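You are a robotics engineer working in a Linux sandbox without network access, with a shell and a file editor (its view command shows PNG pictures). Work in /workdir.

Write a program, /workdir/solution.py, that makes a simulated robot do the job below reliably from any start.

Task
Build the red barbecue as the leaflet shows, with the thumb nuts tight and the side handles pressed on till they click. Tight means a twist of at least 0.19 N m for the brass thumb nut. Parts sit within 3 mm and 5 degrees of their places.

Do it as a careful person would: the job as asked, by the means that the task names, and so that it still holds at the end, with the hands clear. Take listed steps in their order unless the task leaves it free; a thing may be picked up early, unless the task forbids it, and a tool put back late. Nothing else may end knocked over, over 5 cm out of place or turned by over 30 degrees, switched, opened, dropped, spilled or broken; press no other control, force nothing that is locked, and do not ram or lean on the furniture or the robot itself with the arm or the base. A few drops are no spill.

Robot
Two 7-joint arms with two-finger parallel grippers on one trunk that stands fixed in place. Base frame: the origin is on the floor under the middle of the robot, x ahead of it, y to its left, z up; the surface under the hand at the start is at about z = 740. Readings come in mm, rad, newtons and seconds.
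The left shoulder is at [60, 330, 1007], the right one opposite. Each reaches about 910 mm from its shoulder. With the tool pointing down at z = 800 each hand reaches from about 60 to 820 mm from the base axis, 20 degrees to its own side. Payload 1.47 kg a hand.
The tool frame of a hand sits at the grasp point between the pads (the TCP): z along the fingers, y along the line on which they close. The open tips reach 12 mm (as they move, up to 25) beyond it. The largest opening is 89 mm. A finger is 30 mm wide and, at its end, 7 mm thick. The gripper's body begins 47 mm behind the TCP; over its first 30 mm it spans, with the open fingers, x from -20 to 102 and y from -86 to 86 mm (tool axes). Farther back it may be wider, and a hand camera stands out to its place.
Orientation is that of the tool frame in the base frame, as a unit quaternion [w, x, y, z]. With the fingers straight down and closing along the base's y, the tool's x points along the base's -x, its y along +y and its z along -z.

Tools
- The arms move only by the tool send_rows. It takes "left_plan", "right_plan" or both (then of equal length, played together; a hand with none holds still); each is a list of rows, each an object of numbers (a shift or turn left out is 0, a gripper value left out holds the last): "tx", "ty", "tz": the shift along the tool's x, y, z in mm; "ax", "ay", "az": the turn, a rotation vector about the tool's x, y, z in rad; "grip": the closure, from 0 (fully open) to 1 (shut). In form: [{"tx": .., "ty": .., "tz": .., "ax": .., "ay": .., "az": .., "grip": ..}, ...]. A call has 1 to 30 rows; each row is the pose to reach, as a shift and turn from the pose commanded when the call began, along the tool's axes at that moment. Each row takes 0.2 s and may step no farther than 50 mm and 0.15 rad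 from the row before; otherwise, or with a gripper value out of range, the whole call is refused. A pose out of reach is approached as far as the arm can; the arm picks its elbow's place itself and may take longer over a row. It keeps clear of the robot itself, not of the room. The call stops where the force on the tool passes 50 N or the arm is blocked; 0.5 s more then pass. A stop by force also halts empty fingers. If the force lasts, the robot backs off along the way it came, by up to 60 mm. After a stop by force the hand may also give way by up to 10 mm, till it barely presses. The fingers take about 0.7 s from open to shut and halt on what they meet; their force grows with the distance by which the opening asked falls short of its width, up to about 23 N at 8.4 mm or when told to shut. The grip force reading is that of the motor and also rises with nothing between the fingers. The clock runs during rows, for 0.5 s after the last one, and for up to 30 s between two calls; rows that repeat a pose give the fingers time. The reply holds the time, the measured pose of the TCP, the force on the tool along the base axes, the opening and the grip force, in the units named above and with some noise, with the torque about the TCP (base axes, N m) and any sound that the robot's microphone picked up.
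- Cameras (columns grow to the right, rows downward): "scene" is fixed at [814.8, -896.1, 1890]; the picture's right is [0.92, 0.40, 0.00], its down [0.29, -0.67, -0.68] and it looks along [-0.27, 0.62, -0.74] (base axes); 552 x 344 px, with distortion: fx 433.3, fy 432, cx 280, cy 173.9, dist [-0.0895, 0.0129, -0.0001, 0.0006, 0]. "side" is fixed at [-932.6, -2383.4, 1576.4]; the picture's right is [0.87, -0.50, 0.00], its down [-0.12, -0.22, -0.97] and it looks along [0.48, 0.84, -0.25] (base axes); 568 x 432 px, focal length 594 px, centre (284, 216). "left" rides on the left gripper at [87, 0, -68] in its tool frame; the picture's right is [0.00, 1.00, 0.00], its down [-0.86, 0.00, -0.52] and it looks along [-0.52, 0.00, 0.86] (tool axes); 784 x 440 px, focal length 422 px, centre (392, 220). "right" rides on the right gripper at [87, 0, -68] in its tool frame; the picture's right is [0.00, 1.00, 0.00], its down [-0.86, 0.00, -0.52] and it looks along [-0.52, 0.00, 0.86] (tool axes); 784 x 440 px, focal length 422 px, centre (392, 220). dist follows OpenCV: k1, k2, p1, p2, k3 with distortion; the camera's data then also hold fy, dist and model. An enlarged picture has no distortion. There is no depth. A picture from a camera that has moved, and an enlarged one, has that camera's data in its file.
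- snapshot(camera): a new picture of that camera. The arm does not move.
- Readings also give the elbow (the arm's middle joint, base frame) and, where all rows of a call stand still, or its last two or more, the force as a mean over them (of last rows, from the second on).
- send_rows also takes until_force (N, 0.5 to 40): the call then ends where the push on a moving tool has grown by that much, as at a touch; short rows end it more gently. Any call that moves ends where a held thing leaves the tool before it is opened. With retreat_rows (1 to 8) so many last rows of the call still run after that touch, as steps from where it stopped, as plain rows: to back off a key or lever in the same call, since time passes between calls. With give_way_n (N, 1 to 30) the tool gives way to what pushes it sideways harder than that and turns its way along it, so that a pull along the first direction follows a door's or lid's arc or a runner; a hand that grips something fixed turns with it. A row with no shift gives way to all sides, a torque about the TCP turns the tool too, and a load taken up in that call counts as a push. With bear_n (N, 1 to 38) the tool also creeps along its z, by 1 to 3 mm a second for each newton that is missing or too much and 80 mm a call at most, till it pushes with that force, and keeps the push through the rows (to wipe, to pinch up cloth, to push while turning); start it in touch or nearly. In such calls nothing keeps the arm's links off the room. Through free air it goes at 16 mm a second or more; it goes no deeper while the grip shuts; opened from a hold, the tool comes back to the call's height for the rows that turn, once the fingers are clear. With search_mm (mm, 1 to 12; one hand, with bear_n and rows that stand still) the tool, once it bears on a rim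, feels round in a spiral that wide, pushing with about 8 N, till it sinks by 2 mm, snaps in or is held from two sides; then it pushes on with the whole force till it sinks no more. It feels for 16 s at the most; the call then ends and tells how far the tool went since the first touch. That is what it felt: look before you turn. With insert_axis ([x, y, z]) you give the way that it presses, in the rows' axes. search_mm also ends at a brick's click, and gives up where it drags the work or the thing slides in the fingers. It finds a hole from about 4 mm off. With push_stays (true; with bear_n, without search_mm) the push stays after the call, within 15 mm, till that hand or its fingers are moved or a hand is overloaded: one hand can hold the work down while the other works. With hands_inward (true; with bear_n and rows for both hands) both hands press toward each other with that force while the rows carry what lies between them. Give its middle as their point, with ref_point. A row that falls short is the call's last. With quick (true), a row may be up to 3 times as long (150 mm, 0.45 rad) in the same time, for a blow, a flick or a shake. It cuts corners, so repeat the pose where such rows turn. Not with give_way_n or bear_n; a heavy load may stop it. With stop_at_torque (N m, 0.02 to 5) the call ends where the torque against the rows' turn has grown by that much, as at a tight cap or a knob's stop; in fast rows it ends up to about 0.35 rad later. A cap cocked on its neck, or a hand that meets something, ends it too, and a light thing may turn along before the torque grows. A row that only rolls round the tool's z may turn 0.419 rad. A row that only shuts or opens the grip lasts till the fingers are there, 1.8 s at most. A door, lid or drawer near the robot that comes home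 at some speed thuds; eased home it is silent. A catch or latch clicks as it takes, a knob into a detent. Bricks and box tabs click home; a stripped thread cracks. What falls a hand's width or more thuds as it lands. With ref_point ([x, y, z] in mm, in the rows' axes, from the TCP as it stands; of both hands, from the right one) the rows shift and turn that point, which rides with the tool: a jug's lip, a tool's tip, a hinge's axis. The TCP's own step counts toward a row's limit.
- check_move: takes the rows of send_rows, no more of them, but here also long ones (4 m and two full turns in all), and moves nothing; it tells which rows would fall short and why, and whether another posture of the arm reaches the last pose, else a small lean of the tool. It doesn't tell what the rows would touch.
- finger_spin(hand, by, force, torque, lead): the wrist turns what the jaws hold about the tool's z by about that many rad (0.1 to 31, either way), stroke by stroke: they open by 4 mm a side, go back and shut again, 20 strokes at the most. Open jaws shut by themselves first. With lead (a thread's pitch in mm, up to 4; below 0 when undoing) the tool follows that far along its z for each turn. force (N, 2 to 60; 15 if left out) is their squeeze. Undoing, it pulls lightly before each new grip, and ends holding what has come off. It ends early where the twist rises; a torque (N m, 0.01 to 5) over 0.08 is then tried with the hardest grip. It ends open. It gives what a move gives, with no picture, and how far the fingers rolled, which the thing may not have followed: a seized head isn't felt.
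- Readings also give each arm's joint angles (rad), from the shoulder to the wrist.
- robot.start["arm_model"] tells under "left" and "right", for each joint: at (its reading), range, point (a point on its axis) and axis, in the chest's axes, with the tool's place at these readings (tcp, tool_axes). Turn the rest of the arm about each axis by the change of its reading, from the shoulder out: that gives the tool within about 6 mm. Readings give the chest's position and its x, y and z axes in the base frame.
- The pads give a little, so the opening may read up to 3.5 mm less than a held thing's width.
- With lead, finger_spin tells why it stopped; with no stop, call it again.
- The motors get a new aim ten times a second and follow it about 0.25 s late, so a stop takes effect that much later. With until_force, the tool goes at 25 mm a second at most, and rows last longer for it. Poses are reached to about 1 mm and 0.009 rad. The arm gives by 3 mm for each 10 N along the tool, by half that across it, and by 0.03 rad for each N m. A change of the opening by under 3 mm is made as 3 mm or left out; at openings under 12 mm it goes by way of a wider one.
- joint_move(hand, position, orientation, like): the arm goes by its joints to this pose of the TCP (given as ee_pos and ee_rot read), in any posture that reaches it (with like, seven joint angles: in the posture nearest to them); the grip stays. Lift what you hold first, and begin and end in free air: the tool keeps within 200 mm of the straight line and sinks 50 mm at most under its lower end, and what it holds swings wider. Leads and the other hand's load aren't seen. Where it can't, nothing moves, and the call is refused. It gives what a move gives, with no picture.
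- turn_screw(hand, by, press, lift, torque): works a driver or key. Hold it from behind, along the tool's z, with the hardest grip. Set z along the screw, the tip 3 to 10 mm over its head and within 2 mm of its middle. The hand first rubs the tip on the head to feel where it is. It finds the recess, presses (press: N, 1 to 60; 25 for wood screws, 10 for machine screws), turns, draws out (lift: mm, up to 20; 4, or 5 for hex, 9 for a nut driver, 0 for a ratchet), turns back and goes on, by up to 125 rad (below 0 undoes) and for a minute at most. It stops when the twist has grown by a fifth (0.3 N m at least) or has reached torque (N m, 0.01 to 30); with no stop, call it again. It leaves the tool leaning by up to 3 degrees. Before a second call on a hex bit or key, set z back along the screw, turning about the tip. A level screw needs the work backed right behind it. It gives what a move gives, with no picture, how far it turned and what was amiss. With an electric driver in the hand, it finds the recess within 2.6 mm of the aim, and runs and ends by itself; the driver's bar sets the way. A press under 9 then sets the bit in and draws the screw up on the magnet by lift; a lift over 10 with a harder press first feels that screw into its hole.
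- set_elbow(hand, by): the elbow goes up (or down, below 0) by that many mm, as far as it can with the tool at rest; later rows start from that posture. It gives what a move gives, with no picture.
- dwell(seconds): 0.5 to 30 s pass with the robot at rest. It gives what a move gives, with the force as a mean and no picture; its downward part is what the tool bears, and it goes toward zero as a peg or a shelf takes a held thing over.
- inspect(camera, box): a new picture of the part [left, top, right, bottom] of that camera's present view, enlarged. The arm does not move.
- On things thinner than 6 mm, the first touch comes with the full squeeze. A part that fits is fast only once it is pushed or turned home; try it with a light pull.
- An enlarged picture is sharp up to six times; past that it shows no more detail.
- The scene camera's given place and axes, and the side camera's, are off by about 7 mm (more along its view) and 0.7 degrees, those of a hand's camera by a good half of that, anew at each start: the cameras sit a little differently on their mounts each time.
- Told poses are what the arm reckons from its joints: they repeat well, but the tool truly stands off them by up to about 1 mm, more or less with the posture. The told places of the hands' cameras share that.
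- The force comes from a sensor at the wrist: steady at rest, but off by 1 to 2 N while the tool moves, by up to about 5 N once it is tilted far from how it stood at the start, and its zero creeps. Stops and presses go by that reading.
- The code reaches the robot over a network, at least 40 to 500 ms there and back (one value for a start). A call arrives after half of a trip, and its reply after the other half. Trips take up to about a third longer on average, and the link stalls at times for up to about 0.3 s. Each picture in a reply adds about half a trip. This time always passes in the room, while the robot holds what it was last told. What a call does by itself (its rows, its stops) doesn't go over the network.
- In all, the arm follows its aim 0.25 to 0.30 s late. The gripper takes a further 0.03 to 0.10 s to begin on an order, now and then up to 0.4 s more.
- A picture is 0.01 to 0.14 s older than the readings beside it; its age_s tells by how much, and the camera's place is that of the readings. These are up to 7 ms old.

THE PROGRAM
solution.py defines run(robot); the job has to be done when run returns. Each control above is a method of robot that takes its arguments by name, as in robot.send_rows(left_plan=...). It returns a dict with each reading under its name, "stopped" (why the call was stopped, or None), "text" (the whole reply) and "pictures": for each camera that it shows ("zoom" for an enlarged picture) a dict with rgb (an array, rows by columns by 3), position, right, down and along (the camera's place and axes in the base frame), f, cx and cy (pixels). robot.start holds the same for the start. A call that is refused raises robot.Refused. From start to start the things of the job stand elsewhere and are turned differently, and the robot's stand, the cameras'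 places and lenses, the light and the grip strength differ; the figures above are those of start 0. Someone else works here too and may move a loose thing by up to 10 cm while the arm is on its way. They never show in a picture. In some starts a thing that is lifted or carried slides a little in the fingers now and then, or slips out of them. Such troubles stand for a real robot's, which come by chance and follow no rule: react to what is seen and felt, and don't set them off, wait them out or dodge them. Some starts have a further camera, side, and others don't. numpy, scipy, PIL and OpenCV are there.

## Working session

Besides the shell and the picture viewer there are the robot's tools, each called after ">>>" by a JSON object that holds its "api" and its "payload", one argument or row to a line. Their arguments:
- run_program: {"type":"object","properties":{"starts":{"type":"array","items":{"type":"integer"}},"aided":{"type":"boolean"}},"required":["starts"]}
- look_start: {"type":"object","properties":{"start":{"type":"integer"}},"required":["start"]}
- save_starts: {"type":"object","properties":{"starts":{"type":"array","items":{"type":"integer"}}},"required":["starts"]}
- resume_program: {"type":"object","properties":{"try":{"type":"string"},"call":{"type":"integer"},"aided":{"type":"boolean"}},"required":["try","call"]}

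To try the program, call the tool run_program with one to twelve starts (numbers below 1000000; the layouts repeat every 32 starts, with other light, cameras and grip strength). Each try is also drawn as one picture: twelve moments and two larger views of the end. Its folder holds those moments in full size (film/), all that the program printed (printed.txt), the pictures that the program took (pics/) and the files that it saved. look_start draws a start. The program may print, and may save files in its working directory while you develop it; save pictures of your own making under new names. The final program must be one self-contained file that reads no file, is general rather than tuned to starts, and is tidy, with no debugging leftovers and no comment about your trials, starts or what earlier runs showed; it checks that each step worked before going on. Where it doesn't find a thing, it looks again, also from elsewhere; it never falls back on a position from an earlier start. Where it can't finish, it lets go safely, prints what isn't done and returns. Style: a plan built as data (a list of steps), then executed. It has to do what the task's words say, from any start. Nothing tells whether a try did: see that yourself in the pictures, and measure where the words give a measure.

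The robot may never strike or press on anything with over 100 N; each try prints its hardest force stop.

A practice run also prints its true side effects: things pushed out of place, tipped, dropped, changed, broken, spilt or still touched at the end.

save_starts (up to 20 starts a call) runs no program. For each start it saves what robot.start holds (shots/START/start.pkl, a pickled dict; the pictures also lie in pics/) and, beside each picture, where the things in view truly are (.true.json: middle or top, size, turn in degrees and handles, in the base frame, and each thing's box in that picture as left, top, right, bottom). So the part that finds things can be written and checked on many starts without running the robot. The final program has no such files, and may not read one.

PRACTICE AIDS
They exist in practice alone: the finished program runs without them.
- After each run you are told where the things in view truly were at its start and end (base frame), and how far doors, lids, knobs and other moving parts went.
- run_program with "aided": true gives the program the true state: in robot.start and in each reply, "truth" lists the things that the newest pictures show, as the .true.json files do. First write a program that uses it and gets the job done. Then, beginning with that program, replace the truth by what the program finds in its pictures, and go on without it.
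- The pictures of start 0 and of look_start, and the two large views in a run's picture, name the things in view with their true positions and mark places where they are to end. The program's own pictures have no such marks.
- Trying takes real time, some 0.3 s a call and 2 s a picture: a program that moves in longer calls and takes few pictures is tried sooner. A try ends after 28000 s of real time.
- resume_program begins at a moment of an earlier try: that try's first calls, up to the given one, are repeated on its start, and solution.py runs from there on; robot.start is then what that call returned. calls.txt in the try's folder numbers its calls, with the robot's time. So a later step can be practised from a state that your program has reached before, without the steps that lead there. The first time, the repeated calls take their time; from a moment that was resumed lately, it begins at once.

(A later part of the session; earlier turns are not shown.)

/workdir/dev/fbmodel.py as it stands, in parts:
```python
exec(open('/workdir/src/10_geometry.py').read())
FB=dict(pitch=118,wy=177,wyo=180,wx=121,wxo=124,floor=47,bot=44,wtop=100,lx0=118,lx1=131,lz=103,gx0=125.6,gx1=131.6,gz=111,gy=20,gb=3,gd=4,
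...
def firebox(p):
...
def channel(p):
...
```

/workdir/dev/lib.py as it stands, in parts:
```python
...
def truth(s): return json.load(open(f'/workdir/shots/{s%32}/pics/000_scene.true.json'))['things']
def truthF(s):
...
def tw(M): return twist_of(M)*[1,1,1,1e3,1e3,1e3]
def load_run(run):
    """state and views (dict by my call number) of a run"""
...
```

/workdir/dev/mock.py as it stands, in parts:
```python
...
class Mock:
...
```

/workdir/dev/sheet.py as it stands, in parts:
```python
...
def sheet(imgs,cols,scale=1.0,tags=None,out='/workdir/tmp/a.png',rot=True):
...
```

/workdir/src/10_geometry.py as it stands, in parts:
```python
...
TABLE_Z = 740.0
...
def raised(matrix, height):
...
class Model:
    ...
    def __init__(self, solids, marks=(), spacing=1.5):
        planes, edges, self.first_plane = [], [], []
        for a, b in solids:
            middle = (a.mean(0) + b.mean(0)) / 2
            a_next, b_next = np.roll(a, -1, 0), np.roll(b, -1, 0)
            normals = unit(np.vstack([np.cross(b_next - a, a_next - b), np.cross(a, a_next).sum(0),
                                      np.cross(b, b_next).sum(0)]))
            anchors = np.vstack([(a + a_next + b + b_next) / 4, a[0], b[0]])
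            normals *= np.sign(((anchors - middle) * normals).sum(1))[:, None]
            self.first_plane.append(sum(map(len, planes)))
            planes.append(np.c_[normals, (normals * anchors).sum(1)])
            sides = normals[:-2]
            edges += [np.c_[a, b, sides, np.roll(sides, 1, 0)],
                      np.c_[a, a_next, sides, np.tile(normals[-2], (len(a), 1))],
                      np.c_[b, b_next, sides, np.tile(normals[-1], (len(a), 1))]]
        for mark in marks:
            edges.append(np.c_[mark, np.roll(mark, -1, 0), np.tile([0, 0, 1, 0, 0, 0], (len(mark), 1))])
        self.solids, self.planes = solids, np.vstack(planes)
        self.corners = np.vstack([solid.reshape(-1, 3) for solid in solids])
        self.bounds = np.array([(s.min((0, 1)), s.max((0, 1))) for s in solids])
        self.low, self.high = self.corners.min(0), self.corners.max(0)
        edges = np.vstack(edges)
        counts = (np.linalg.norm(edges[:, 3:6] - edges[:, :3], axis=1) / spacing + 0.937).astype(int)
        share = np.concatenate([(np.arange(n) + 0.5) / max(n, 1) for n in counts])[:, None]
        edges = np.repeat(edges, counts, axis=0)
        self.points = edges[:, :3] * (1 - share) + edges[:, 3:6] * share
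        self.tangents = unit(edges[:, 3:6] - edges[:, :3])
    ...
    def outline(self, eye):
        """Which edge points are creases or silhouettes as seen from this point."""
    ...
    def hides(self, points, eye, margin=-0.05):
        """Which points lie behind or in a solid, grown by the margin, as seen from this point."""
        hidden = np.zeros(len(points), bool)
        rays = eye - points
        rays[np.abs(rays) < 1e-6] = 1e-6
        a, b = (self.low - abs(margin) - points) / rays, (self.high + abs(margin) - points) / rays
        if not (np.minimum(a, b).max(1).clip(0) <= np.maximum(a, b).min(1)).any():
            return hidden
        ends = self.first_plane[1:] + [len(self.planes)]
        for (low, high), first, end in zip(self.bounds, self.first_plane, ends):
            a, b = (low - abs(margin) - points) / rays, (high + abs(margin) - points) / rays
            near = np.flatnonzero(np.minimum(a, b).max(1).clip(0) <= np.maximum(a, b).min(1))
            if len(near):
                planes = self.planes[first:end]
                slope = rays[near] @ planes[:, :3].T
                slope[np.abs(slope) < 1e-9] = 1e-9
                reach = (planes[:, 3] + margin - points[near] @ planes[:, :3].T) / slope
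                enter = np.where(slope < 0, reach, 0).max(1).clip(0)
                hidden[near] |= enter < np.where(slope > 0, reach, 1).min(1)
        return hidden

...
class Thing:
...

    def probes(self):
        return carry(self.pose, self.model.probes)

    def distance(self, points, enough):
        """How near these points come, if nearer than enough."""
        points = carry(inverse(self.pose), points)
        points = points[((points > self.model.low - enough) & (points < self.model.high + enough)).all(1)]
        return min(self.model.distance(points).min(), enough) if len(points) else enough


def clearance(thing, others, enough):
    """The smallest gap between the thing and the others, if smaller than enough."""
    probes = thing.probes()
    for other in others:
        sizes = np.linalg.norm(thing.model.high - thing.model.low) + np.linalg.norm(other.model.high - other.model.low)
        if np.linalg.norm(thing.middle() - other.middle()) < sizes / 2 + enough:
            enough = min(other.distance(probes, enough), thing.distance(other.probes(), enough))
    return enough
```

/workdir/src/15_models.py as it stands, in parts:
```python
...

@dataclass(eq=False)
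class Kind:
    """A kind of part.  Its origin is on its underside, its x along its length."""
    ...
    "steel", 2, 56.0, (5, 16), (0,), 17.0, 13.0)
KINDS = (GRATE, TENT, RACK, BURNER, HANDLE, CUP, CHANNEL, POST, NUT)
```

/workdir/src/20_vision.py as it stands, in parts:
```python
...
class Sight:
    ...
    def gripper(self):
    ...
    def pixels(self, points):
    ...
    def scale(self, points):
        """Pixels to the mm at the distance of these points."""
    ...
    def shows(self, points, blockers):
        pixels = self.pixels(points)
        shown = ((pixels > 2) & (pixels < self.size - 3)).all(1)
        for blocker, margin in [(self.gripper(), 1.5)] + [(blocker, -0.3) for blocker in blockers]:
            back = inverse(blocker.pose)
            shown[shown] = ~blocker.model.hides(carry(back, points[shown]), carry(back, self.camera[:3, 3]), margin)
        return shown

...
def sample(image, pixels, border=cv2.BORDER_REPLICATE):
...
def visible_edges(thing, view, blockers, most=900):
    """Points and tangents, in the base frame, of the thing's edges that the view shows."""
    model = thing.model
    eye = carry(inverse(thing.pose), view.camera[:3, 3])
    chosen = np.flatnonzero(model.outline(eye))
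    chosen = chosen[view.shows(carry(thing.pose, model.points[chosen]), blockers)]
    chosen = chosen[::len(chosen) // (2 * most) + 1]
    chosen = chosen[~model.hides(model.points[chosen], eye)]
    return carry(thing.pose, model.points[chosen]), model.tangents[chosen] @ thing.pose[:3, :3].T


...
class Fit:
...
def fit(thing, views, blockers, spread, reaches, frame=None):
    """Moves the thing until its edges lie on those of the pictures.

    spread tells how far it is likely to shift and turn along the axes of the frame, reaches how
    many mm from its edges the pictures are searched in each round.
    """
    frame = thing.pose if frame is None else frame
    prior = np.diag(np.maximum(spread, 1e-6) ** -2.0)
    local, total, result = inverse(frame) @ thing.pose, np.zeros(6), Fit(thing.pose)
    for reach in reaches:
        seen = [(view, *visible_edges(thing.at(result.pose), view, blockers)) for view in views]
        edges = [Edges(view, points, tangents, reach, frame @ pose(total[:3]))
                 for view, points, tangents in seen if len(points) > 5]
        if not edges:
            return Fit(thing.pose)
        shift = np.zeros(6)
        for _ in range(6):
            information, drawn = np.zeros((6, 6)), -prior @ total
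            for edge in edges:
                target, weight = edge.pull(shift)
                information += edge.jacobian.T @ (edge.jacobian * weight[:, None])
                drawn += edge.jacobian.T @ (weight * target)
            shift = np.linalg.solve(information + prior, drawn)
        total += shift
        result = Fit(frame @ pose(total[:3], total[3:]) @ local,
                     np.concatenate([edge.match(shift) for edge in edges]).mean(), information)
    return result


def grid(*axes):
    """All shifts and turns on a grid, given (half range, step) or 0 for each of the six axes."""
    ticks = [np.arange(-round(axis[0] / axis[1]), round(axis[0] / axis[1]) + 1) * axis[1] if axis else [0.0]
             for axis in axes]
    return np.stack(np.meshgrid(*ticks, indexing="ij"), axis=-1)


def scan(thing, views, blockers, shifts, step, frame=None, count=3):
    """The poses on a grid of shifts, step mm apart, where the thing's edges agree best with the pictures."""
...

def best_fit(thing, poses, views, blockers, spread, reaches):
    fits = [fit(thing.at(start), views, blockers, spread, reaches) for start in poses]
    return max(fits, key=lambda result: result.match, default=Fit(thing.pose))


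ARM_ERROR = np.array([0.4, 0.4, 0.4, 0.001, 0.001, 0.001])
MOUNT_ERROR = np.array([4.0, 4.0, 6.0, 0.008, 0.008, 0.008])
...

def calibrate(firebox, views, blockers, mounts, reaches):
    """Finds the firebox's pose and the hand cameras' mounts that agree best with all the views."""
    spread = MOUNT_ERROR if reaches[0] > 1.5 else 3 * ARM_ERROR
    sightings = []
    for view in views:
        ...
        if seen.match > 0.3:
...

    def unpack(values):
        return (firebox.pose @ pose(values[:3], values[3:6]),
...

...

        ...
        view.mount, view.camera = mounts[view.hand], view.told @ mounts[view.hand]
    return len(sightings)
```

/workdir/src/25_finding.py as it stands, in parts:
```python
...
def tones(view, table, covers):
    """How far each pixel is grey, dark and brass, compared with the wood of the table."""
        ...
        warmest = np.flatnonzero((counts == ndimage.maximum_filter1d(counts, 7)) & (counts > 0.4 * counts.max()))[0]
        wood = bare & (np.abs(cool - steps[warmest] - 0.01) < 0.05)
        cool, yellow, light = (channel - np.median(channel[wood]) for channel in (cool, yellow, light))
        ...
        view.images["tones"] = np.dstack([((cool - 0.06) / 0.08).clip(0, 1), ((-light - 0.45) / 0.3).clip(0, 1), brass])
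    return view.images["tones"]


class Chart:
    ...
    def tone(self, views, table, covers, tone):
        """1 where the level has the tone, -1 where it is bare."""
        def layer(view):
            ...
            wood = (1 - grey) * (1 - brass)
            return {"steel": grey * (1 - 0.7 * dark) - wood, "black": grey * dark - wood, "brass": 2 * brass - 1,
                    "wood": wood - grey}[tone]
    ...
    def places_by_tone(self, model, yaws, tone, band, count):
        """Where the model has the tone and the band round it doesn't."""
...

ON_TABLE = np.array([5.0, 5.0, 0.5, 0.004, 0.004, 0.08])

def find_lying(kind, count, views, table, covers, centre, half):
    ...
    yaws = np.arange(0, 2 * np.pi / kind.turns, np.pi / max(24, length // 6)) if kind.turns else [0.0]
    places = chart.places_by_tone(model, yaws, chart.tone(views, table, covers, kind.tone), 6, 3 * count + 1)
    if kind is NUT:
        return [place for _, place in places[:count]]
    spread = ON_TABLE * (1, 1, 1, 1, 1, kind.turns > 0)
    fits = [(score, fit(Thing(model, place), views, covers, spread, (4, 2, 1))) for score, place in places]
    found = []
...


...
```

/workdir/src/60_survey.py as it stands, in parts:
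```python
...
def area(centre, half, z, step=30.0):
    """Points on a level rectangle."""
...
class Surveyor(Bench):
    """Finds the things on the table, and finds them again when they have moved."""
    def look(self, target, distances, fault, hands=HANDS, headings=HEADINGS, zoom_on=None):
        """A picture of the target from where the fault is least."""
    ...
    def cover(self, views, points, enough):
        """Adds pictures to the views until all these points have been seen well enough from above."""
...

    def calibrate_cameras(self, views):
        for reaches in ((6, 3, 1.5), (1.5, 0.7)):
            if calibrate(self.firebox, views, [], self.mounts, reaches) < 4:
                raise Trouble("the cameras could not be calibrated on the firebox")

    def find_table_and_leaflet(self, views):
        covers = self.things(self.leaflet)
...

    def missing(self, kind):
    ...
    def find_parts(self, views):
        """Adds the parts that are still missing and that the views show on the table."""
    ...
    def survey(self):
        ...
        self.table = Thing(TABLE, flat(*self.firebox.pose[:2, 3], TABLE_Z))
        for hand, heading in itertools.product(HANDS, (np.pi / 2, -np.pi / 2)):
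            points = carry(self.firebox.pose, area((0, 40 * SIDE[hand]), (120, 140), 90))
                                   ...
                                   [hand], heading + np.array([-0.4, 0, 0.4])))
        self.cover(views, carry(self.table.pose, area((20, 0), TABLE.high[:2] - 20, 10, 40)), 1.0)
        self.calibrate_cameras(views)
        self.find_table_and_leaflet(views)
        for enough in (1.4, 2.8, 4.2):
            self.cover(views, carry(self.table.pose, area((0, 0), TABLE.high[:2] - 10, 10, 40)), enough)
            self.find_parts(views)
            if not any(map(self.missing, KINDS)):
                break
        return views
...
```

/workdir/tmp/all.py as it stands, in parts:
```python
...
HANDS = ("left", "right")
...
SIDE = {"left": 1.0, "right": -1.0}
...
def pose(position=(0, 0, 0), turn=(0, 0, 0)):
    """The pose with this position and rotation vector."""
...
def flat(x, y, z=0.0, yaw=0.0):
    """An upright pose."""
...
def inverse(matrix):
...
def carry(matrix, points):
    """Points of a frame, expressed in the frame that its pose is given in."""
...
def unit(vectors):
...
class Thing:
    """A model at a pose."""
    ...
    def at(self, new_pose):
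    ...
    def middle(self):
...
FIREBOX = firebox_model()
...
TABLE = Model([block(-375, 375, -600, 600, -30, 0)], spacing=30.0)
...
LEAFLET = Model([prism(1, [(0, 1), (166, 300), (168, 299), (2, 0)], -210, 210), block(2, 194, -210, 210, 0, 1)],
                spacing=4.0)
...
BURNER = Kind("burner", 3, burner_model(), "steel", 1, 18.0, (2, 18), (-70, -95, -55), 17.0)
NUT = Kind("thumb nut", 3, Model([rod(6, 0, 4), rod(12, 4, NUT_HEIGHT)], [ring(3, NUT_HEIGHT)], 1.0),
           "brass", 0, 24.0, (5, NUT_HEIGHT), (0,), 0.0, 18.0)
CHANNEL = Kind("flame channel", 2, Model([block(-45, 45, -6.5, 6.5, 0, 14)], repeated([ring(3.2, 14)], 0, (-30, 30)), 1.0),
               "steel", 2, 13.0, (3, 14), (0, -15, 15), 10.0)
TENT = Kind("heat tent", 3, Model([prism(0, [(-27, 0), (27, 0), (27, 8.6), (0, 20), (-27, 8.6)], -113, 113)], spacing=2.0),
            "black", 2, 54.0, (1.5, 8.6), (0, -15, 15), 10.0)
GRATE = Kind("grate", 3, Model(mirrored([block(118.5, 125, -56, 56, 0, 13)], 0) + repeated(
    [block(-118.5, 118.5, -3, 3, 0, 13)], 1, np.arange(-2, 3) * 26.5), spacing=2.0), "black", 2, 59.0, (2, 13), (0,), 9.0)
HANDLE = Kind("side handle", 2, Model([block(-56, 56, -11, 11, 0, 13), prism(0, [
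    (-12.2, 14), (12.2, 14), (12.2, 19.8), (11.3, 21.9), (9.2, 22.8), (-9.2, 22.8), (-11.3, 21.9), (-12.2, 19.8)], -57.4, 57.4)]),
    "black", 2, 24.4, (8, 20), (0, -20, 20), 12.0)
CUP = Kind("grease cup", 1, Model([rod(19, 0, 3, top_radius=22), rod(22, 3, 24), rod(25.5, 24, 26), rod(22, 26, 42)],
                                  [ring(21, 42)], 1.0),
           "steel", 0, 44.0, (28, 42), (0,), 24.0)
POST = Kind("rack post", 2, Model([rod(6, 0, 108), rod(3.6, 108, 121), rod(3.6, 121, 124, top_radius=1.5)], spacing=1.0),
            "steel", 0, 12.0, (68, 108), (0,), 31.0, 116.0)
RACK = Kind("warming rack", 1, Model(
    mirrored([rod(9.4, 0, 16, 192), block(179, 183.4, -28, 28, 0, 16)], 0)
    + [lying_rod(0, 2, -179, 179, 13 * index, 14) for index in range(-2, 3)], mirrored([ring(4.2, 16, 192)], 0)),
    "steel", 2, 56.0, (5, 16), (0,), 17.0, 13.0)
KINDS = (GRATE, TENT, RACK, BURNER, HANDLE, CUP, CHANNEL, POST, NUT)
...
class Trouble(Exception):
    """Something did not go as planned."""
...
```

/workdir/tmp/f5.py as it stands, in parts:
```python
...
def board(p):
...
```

View /workdir/tmp/a.png

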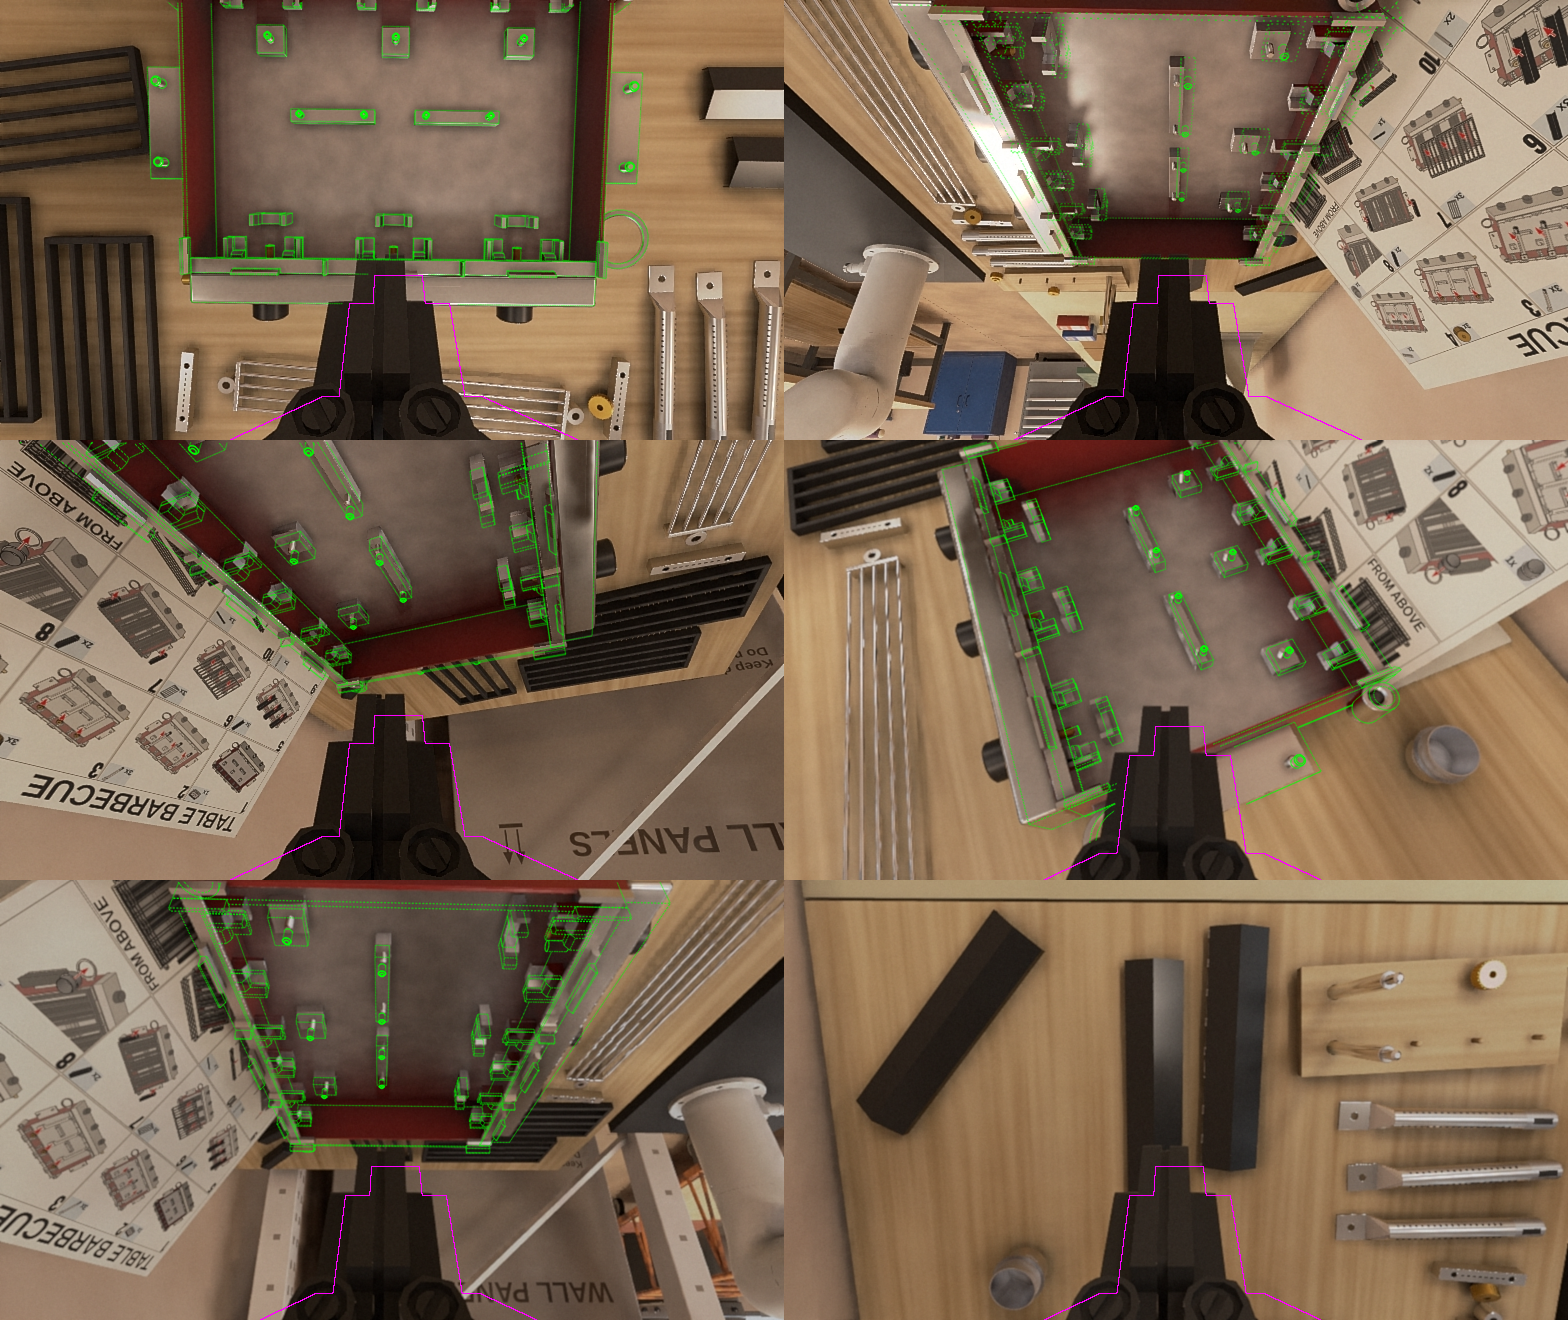

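```bash
cd /workdir && python3 - <<'E'
s=open('src/20_vision.py').read()
a=s.index("def calibrate("); b=s.index("    def unpack(values):")
s=s[:a]+'''def calibrate(firebox, views, mounts, rough):
    """Finds the firebox's pose and the cameras' mounts that agree best with the views; tells how many agree."""
    sightings = []
    for view in views:
        if len(visible_edges(firebox, view, [])[0]) < 300:
            continue
        if rough:
            poses = scan(firebox, [view], [], grid((20, 2.5), (20, 2.5), (15, 5), 0, 0, 0), 2.5, view.camera)
            seen = best_fit(firebox, poses, [view], [], 2 * MOUNT_ERROR, (3, 1.5, 1), view.camera)
        else:
            seen = fit(firebox, [view], [], 3 * ARM_ERROR, (1.5, 0.7), view.camera)
        if seen.match > 0.4:
            doubt = np.linalg.inv(seen.information + 1e-6 * np.eye(6)) + np.diag(ARM_ERROR ** 2)
            sightings.append((view, inverse(view.camera) @ seen.pose, np.linalg.cholesky(np.linalg.inv(doubt)).T))

'''+s[b:]
s=s.replace("    return len(sightings)\n","    return {hand: sum(view.hand == hand for view, _, _ in sightings) for hand in HANDS}\n")
s=s.replace('''def best_fit(thing, poses, views, blockers, spread, reaches):
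    fits = [fit(thing.at(start), views, blockers, spread, reaches) for start in poses]''','''def best_fit(thing, poses, views, blockers, spread, reaches, frame=None):
    fits = [fit(thing.at(start), views, blockers, spread, reaches, frame) for start in poses]''')
open('src/20_vision.py','w').write(s)

s=open('src/25_finding.py').read()
a=s.index("        wood = bare & (np.abs("); b=s.index("    return view.images[\"tones\"]")
s=s[:a]+'''        wood = np.float32(bare & (np.abs(cool - steps[warmest] - 0.04) < 0.1))

        def above_wood(channel):
            usual = np.median(channel[wood > 0])
            return channel - usual - cv2.blur((channel - usual) * wood, (90, 90)) / (cv2.blur(wood, (90, 90)) + 0.05)

        cool, yellow, light = map(above_wood, (cool, yellow, light))
        view.images["tones"] = np.dstack([(cool - 0.06) / 0.09, (-light - 0.45) / 0.3, (yellow - 0.07) / 0.06]).clip(0, 1)
'''+s[b:]
s=s.replace('''            return {"steel": grey * (1 - 0.7 * dark) - wood, "black": grey * dark - wood, "brass": 2 * brass - 1,''','''            return {"steel": grey * (1 - 0.7 * dark) - wood, "black": grey * dark - wood, "brass": 2 * brass,''')
s=s.replace('''    places = chart.places_by_tone(model, yaws, chart.tone(views, table, covers, kind.tone), 6, 3 * count + 1)
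''','''    places = chart.places_by_tone(model, yaws, chart.tone(views, table, covers, kind.tone), 6, 3 * count + 3)
    places = [(score, place) for score, place in places
              if (np.abs(carry(inverse(table.pose), Thing(model, place).middle())[:2]) < TABLE.high[:2]).all()]
''')
open('src/25_finding.py','w').write(s)

s=open('src/60_survey.py').read()
a=s.index("    def calibrate_cameras"); b=s.index("    def find_table_and_leaflet")
s=s[:a]+'''    def calibrate_cameras(self, views):
        """Calibrates the cameras on the firebox; tells whether several views of each agree."""
        calibrate(self.firebox, views, self.mounts, True)
        return min(calibrate(self.firebox, views, self.mounts, False).values()) >= 2

'''+s[b:]
a=s.index("        for hand, heading in itertools.product(HANDS, (np.pi / 2"); b=s.index("        self.find_table_and_leaflet(views)")
s=s[:a]+'''        self.cover(views, carry(self.table.pose, area((20, 0), TABLE.high[:2] - 20, 10, 40)), 1.0)
        for headings in ((np.pi / 2, -np.pi / 2), (0.0, np.pi), (0.8, -0.8)):
            views += [self.look_into_firebox(hand, heading) for hand in HANDS for heading in headings]
            if self.calibrate_cameras(views):
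                break
        else:
            raise Trouble("the cameras could not be calibrated on the firebox")
'''+s[b:]
s=s.replace('''    def calibrate_cameras''','''    def look_into_firebox(self, hand, heading):
        points = carry(self.firebox.pose, area((0, 40 * SIDE[hand]), (120, 140), 90))
        target = points.mean(0)

        def fault(sight):
            return 4 * (1 - sight.shows(points, []).mean()) + 3 * (1 - unit(sight.camera[:3, 3] - target)[2])

        return self.look(target, (300, 380), fault, [hand], heading + np.array([-0.4, 0, 0.4]))

    def calibrate_cameras''')
open('src/60_survey.py','w').write(s)
E
cat > tmp/det.py <<'E'
import sys; sys.path.insert(0,'/workdir/dev')
from lib import *
from mock import Mock
NAME={'short burner tube':BURNER,'short heat tent':TENT,'narrow iron grate':GRATE,'flame channel':CHANNEL,'rack post':POST,'warming rack':RACK,'grease cup':CUP}
for r in sys.argv[1:]:
    s=int(r.split('start')[1]); S,W=load_run(r); V=[W[n] for n in S['survey'][:18]]; t0=time.time()
    for v in V: v.camera,v.mount=v.told,np.eye(4)
    b=Surveyor(Mock()); b.firebox=Thing(FIREBOX,truthF(s)@flat(6,-5,0,.01)); b.leaflet=Thing(LEAFLET,b.firebox.pose@flat(150,0)); b.table=Thing(TABLE,flat(*b.firebox.pose[:2,3],740))
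    print(r,calibrate(b.firebox,V,b.mounts,True),calibrate(b.firebox,V,b.mounts,False),tw(inverse(truthF(s))@b.firebox.pose),[tw(m) for m in b.mounts.values()],'%.0fs'%(time.time()-t0))
    b.find_table_and_leaflet(V); b.find_parts(V); T=truth(s)
    err = lambda p: min([np.linalg.norm(p.middle()[:2] - t['centre'][:2]) for t in T if NAME.get(t['name']) is p.kind] + [-1] * (p.kind in (NUT, HANDLE)))
    print('   ',' '.join(f'{p.kind.name[-4:]}:{err(p):.0f}' if p.kind is not NUT else str(p.pose[:2,3].round()) for p in b.parts), 'missing', [k.name for k in KINDS if b.missing(k)],'%.0fs'%(time.time()-t0))
    S.update(mounts=b.mounts,firebox=b.firebox.pose,table=b.table.pose,leaflet=b.leaflet.pose,board=b.board and b.board.pose,parts=[(p.kind.name,p.pose,False) for p in b.parts]); pickle.dump(S,open(f'/workdir/runs/{r}/state.pkl','wb'))
E
(python3 tmp/det.py 014_start{96,97,98} > tmp/o1.txt 2>&1 &  python3 tmp/det.py 014_start{101,102,103} > tmp/o2.txt 2>&1; wait); cat tmp/o1.txt tmp/o2.txt
```

```text
014_start96 {'left': 6, 'right': 4} {'left': 6, 'right': 4} [-0.84 -0.09 -0.17 -0.25  0.08 -5.99] [array([ 2.01,  0.24, -5.26,  1.05,  7.46, 10.14]), array([ 0.48, -0.84,  1.94, -1.83,  2.93,  3.04])] 5s
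    rate:1 rate:2 rate:2 tent:1 tent:1 tent:1 rack:1 rner:1 rner:1 rner:1 ndle:-1 ndle:-1  cup:0 nnel:1 nnel:1 post:1 post:1 [ 207. -280.] [ 255. -344.] [ 213. -206.] missing [] 35s
014_start97 {'left': 7, 'right': 4} {'left': 7, 'right': 4} [-0.5   1.07 -0.05 -0.01 -0.38 -2.14] [array([ 1.29, -0.18,  7.33, -0.87, -2.59, -8.14]), array([ 5.3 , -2.97, -6.87, -4.25,  4.53, -3.21])] 5s
    rate:1 rate:1 tent:1 tent:1 tent:1 rack:1 rner:1 rner:1 rner:1 ndle:-1 ndle:-1  cup:1 nnel:1 nnel:1 post:1 post:2 [ 639. -294.] [ 357. -570.] [ 267. -546.] missing ['grate'] 30s
014_start98 {'left': 6, 'right': 4} {'left': 6, 'right': 4} [-0.05 -0.27 -0.15 -0.03 -0.33  6.12] [array([-1.32, -2.88,  3.74, -4.72,  2.79, -1.13]), array([ -2.23,  -1.31, -11.76,   5.36, -11.66,  -1.1 ])] 5s
    rate:0 rate:1 tent:1 tent:2 tent:1 rack:2 rner:2 rner:1 rner:2 ndle:-1 ndle:-1  cup:1 nnel:1 nnel:1 post:2 post:2 [ 290. -461.] [ 206. -225.] [ 338. -397.] missing ['grate'] 33s
014_start101 {'left': 6, 'right': 9} {'left': 6, 'right': 9} [-0.49  0.21 -0.1  -0.05 -0.65  6.03] [array([ 0.61,  1.41, -3.78, -3.62, -1.46,  4.67]), array([ 3.02, -0.05,  2.35,  1.71, -9.26, -1.65])] 6s
    rate:2 tent:2 tent:1 tent:1 rack:1 rner:0 rner:1 rner:1 ndle:-1 ndle:-1  cup:1 nnel:1 nnel:1 post:1 post:1 [ 338. -550.] [ 512. -286.] missing ['grate', 'thumb nut'] 35s
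014_start102 {'left': 8, 'right': 3} {'left': 8, 'right': 3} [-0.38  0.08 -0.32 -0.   -0.35  6.13] [array([ 2.83,  5.7 ,  3.46, -6.82,  2.96, -0.08]), array([ 2.27,  1.43,  1.4 , -3.64,  4.16, -1.91])] 5s
    rate:1 tent:1 tent:1 tent:1 rack:1 rner:1 rner:2 rner:1 ndle:-1 ndle:-1  cup:2 nnel:1 nnel:4 post:1 post:1 [ 275. -143.] [ 209. -417.] [ 323. -463.] missing ['grate'] 32s
014_start103 {'left': 7, 'right': 4} {'left': 7, 'right': 4} [-0.34 -0.06 -0.07 -0.11 -0.09 -7.25] [array([ -0.16,  -0.87, -13.63,  -9.12,  -4.83,  -3.06]), array([ 2.44, -0.64, -1.92, -7.47, -3.42,  7.03])] 5s
    rate:1 tent:1 tent:1 tent:1 rack:0 rner:0 rner:0 rner:0 ndle:-1 ndle:-1  cup:0 nnel:1 post:1 post:1 [ 277. -463.] [ 517. -199.] [ 287. -171.] missing ['grate', 'flame channel'] 33s
```

```bash
cd /workdir && python3 - <<'E'
s=open('src/25_finding.py').read()
s=s.replace("        cool, yellow, light = map(above_wood, (cool, yellow, light))\n","        cool, yellow, light = above_wood(cool), above_wood(yellow), light - np.median(light[wood > 0])\n")
open('src/25_finding.py','w').write(s)
E
(python3 tmp/det.py 014_start{96,97,98} > tmp/o1.txt 2>&1 &  python3 -m cProfile -o tmp/prof tmp/det.py 014_start{101,102,103} > tmp/o2.txt 2>&1; wait); grep -h missing tmp/o1.txt tmp/o2.txt; python3 -c "
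import pstats; pstats.Stats('tmp/prof').sort_stats('cumtime').print_stats(22)" | cut -c1-150 | tail -24; python3 tmp/g.py 014_start101 014_start103 >/dev/null
```

```text
    rate:1 rate:2 rate:2 tent:1 tent:1 tent:1 rack:1 rner:1 rner:1 rner:1 ndle:-1 ndle:-1  cup:0 nnel:1 nnel:1 post:1 post:1 [ 207. -280.] [ 255. -344.] [ 213. -206.] missing [] 38s
    rate:1 rate:1 rate:1 tent:1 tent:1 tent:1 rack:1 rner:1 rner:1 rner:1 ndle:-1 ndle:-1  cup:1 nnel:1 nnel:1 post:1 post:2 [ 639. -294.] [ 357. -570.] [ 267. -546.] missing [] 30s
    rate:0 rate:0 rate:1 tent:1 tent:2 tent:1 rack:2 rner:2 rner:1 rner:2 ndle:-1 ndle:-1  cup:1 nnel:1 nnel:1 post:2 post:2 [ 290. -461.] [ 206. -225.] [ 338. -397.] missing [] 33s
    rate:1 rate:2 rate:2 tent:2 tent:1 tent:1 rack:1 rner:0 rner:1 rner:1 ndle:-1 ndle:-1  cup:1 nnel:1 nnel:1 post:1 post:1 [ 338. -550.] [ 512. -286.] missing ['thumb nut'] 40s
    rate:1 rate:1 rate:0 tent:1 tent:1 tent:1 rack:1 rner:1 rner:2 rner:1 ndle:-1 ndle:-1  cup:2 nnel:1 nnel:4 post:1 post:1 [ 275. -143.] [ 209. -417.] [ 323. -463.] missing [] 34s
    rate:0 rate:1 rate:1 tent:1 tent:1 tent:1 rack:0 rner:0 rner:0 rner:0 ndle:-1 ndle:-1  cup:0 nnel:1 post:1 post:1 [ 277. -463.] [ 517. -199.] [ 287. -171.] missing ['flame channel'] 34s
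    534/1    0.005    0.000  108.679  108.679 {built-in method builtins.exec}
        1    0.003    0.003  108.679  108.679 tmp/det.py:1(<module>)
        3    0.001    0.000   73.815   24.605 /workdir/tmp/all.py:1150(find_parts)
       24    0.006    0.000   61.284    2.554 /workdir/tmp/all.py:699(find_lying)
      302    0.360    0.001   49.933    0.165 /workdir/tmp/all.py:470(fit)
     8274    0.393    0.000   35.853    0.004 /workdir/tmp/all.py:421(visible_edges)
   914414   32.903    0.000   32.903    0.000 {method 'reduce' of 'numpy.ufunc' objects}
    86748    7.501    0.000   30.482    0.000 /workdir/tmp/all.py:172(hides)
       30    0.192    0.006   24.099    0.803 /workdir/tmp/all.py:665(best_places)
     8274    0.751    0.000   22.610    0.003 /workdir/tmp/all.py:367(shows)
       27    0.008    0.000   18.779    0.696 /workdir/tmp/all.py:676(places_by_tone)
     1992    0.017    0.000   17.994    0.009 /workdir/tmp/all.py:692(correlate)
     1992   17.977    0.009   17.977    0.009 {filter2D}
        6    0.003    0.001   16.848    2.808 /workdir/tmp/all.py:545(calibrate)
        3    0.001    0.000   16.787    5.596 /workdir/tmp/all.py:1138(find_table_and_leaflet)
       43    0.002    0.000   16.421    0.382 /workdir/tmp/all.py:532(best_fit)
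       40    3.424    0.086   16.297    0.407 /workdir/tmp/all.py:506(scan)
      816    0.191    0.000   14.709    0.018 /workdir/tmp/all.py:678(score)
       30    1.431    0.048   14.346    0.478 /workdir/tmp/all.py:631(merged)
     2448    0.042    0.000   14.236    0.006 /workdir/tmp/all.py:680(<genexpr>)
     3431    0.676    0.000   14.212    0.004 /workdir/tmp/all.py:435(__init__)
    26416    8.414    0.000   13.353    0.001 /workdir/tmp/all.py:359(pixels)
```

View /workdir/tmp/a.png

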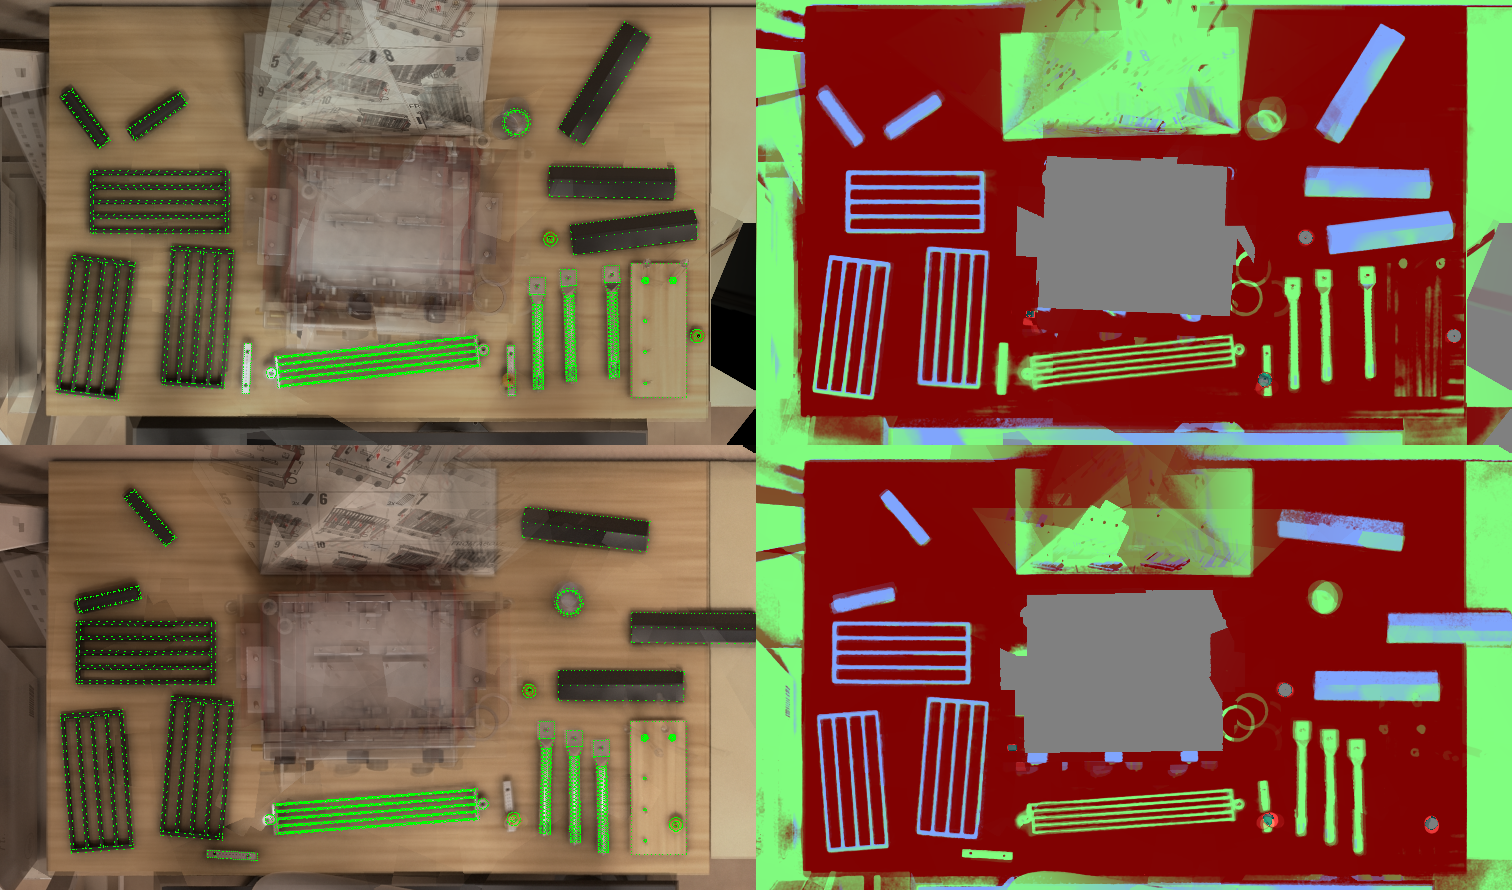

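```bash
cd /workdir && python3 - <<'E'
s=open('src/10_geometry.py').read()
a=s.index("        hidden = np.zeros(len(points), bool)"); b=s.index("@dataclass(eq=False)\nclass Thing")
s=s[:a]+'''        points = np.ascontiguousarray(points.T)
        rays = eye[:, None] - points
        rays[np.abs(rays) < 1e-6] = 1e-6

        def crossed(low, high):
            a, b = ((side.T[..., None] - points[:, None]) / rays[:, None] for side in (low - abs(margin), high + abs(margin)))
            return np.minimum(a, b).max(0).clip(0) <= np.maximum(a, b).min(0)

        hidden = np.zeros(points.shape[1], bool)
        if crossed(self.low[None], self.high[None]).any():
            for planes, near in zip(self.planes, crossed(self.bounds[:, 0], self.bounds[:, 1])):
                if near.any():
                    slope = planes[:, :3] @ rays[:, near]
                    slope[np.abs(slope) < 1e-9] = 1e-9
                    reach = (planes[:, 3:] + margin - planes[:, :3] @ points[:, near]) / slope
                    hidden[near] |= np.where(slope < 0, reach, 0).max(0).clip(0) < np.where(slope > 0, reach, 1).min(0)
        return hidden

    def distance(self, points, enough):
        """About how far the nearest point is from a solid, if nearer than enough; below 0 inside."""
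        points = np.ascontiguousarray(points.T)
        points = points[:, ((points > self.low[:, None] - enough) & (points < self.high[:, None] + enough)).all(0)]
        if points.size:
            near = ((self.bounds[:, 0] < points.max(1) + enough) & (self.bounds[:, 1] > points.min(1) - enough)).all(1)
            for planes in itertools.compress(self.planes, near):
                enough = min(enough, (planes[:, :3] @ points - planes[:, 3:]).max(0).min())
        return enough


'''+s[b:]
s=s.replace("planes, edges, self.first_plane = [], [], []","self.solids, self.planes, edges = solids, [], []")
s=s.replace("            self.first_plane.append(sum(map(len, planes)))\n            planes.append(","            self.planes.append(")
s=s.replace("        self.solids, self.planes = solids, np.vstack(planes)\n","")
a=s.index("        points = carry(inverse(self.pose), points)\n        points = points[(("); b=s.index("def clearance")
s=s[:a]+"        return self.model.distance(carry(inverse(self.pose), points), enough)\n\n\n"+s[b:]
s=s.replace('''    def probes(self):''','''    def radius(self):
        return np.linalg.norm(self.model.high - self.model.low) / 2

    def probes(self):''')
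s=s.replace('''        sizes = np.linalg.norm(thing.model.high - thing.model.low) + np.linalg.norm(other.model.high - other.model.low)
        if np.linalg.norm(thing.middle() - other.middle()) < sizes / 2 + enough:''','''        if np.linalg.norm(thing.middle() - other.middle()) < thing.radius() + other.radius() + enough:''')
open('src/10_geometry.py','w').write(s)
s=open('src/20_vision.py').read()
s=s.replace('''        shown = ((pixels > 2) & (pixels < self.size - 3)).all(1)
        for blocker, margin in [(self.gripper(), 1.5)] + [(blocker, -0.3) for blocker in blockers]:
            back = inverse(blocker.pose)
''','''        shown = (pixels > 2).all(1) & (pixels < self.size - 3).all(1)
        for blocker, margin in [(self.gripper(), 1.5)] + [(blocker, -0.3) for blocker in blockers]:
            if not shown.any():
                break
            back = inverse(blocker.pose)
''')
s=s.replace('''    chosen = np.flatnonzero(model.outline(eye))
    chosen = chosen[view.shows(carry(thing.pose, model.points[chosen]), blockers)]
    chosen = chosen[::len(chosen) // (2 * most) + 1]
''','''    chosen = np.flatnonzero(model.outline(eye))
    chosen = chosen[view.shows(carry(thing.pose, model.points[chosen]), [])]
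    chosen = chosen[::len(chosen) // (2 * most) + 1]
    chosen = chosen[view.shows(carry(thing.pose, model.points[chosen]), blockers)]
''')
s=s.replace("    for reach in reaches:\n        seen = [(view, *visible_edges(thing.at(result.pose), view, blockers)) for view in views]\n",
"    for reach in reaches:\n        seen = [(view, *visible_edges(thing.at(result.pose), view, blockers)) for view in views]\n        views = [view for view, points, _ in seen if len(points)]\n")
open('src/20_vision.py','w').write(s)
s=open('src/15_models.py').read()
s=s.replace("KINDS = (GRATE, TENT, RACK, BURNER, HANDLE, CUP, CHANNEL, POST, NUT)","KINDS = (NUT, GRATE, TENT, RACK, BURNER, HANDLE, CUP, CHANNEL, POST)")
open('src/15_models.py','w').write(s)
s=open('src/25_finding.py').read()
s=s.replace('''    if kind is NUT:
        return [place for _, place in places[:count]]
''','''    if kind is NUT:
        return [raised(flat(*spot[:2]), spot[2] - 9.5) for spot in
                (brass_spot(views, table, covers, carry(place, (0, 0, 18)), 20) for _, place in places[:count])]
''')
s=s.replace('''ON_TABLE = ''','''def brass_spot(views, table, covers, guess, reach):
    """The middle of the space round the guess that is brass in all views."""
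    points = guess + grid((reach, 2), (reach, 2), (reach, 2)).reshape(-1, 3)
    points = points[points[:, 2] > TABLE_Z]
    score = np.zeros(len(points))
    for view in views:
        if view.shows(guess[None], covers)[0]:
            brass = cv2.GaussianBlur(tones(view, table, covers)[..., 2], (0, 0), 4 * view.scale(guess))
            score += sample(brass, view.pixels(points)[None], cv2.BORDER_CONSTANT)[0]
    return points[score >= 0.9 * score.max()].mean(0)


ON_TABLE = ''')
open('src/25_finding.py','w').write(s)
s=open('src/20_vision.py').read()
s=s.replace('"""All shifts and turns on a grid, given (half range, step) or 0 for each of the six axes."""','"""All points of a grid, given (half range, step) or 0 for each axis."""')
open('src/20_vision.py','w').write(s)
E
sed -i 's/str(p.pose\[:2,3\].round())/str(p.pose[:3,3].round())/' tmp/det.py
(python3 tmp/det.py 014_start{96,97,98} > tmp/o1.txt 2>&1 &  python3 tmp/det.py 014_start{101,102,103} > tmp/o2.txt 2>&1; wait); cat tmp/o1.txt tmp/o2.txt | grep -v "^014"
python3 - <<'E'
import sys; sys.path.insert(0,'/workdir/dev')
from lib import *
ims=[]
for s in (96,98,101,102,103):
    S,W=load_run(f'014_start{s}')
    for T,ns in S['groups']: ims+=[W[n].rgb[20:420,192:592] for n in ns]
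sheet(ims,6,.6,rot=False)
E
```

```text
    [ 205. -279.  739.] [ 253. -343.  742.] [ 212. -206.  739.] rate:1 rate:2 rate:1 tent:1 tent:1 tent:1 rack:1 rner:1 rner:1 rner:1 ndle:-1 ndle:-1  cup:0 nnel:1 nnel:1 post:1 post:1 missing [] 26s
    [ 638. -297.  747.] [ 361. -570.  754.] [ 265. -548.  740.] rate:1 rate:1 rate:1 tent:1 tent:1 tent:1 rack:1 rner:1 rner:1 rner:1 ndle:-1 ndle:-1  cup:1 nnel:1 nnel:1 post:1 post:2 missing [] 24s
    [ 291. -461.  749.] [ 204. -223.  740.] [ 337. -398.  751.] rate:0 rate:0 rate:1 tent:1 tent:2 tent:1 rack:1 rner:2 rner:1 rner:2 ndle:-1 ndle:-1  cup:1 nnel:1 nnel:1 post:2 post:2 missing [] 29s
    [ 338. -550.  750.] [ 515. -285.  743.] [ 257. -209.  756.] rate:1 rate:2 rate:2 tent:2 tent:1 tent:1 rack:1 rner:0 rner:1 rner:1 ndle:-1 ndle:-1  cup:1 nnel:1 nnel:1 post:1 post:1 missing [] 26s
    [ 208. -417.  739.] [ 273. -146.  742.] [ 321. -461.  753.] rate:1 rate:1 rate:1 tent:1 tent:1 tent:1 rack:1 rner:1 rner:2 rner:1 ndle:-1 ndle:-1  cup:2 nnel:1 nnel:4 post:1 post:1 missing [] 25s
    [ 278. -464.  754.] [ 518. -200.  742.] [ 290. -169.  756.] rate:1 rate:1 rate:1 tent:1 tent:1 tent:1 rack:0 rner:0 rner:0 rner:0 ndle:-1 ndle:-1  cup:0 nnel:1 post:1 post:1 missing ['flame channel'] 29s
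```

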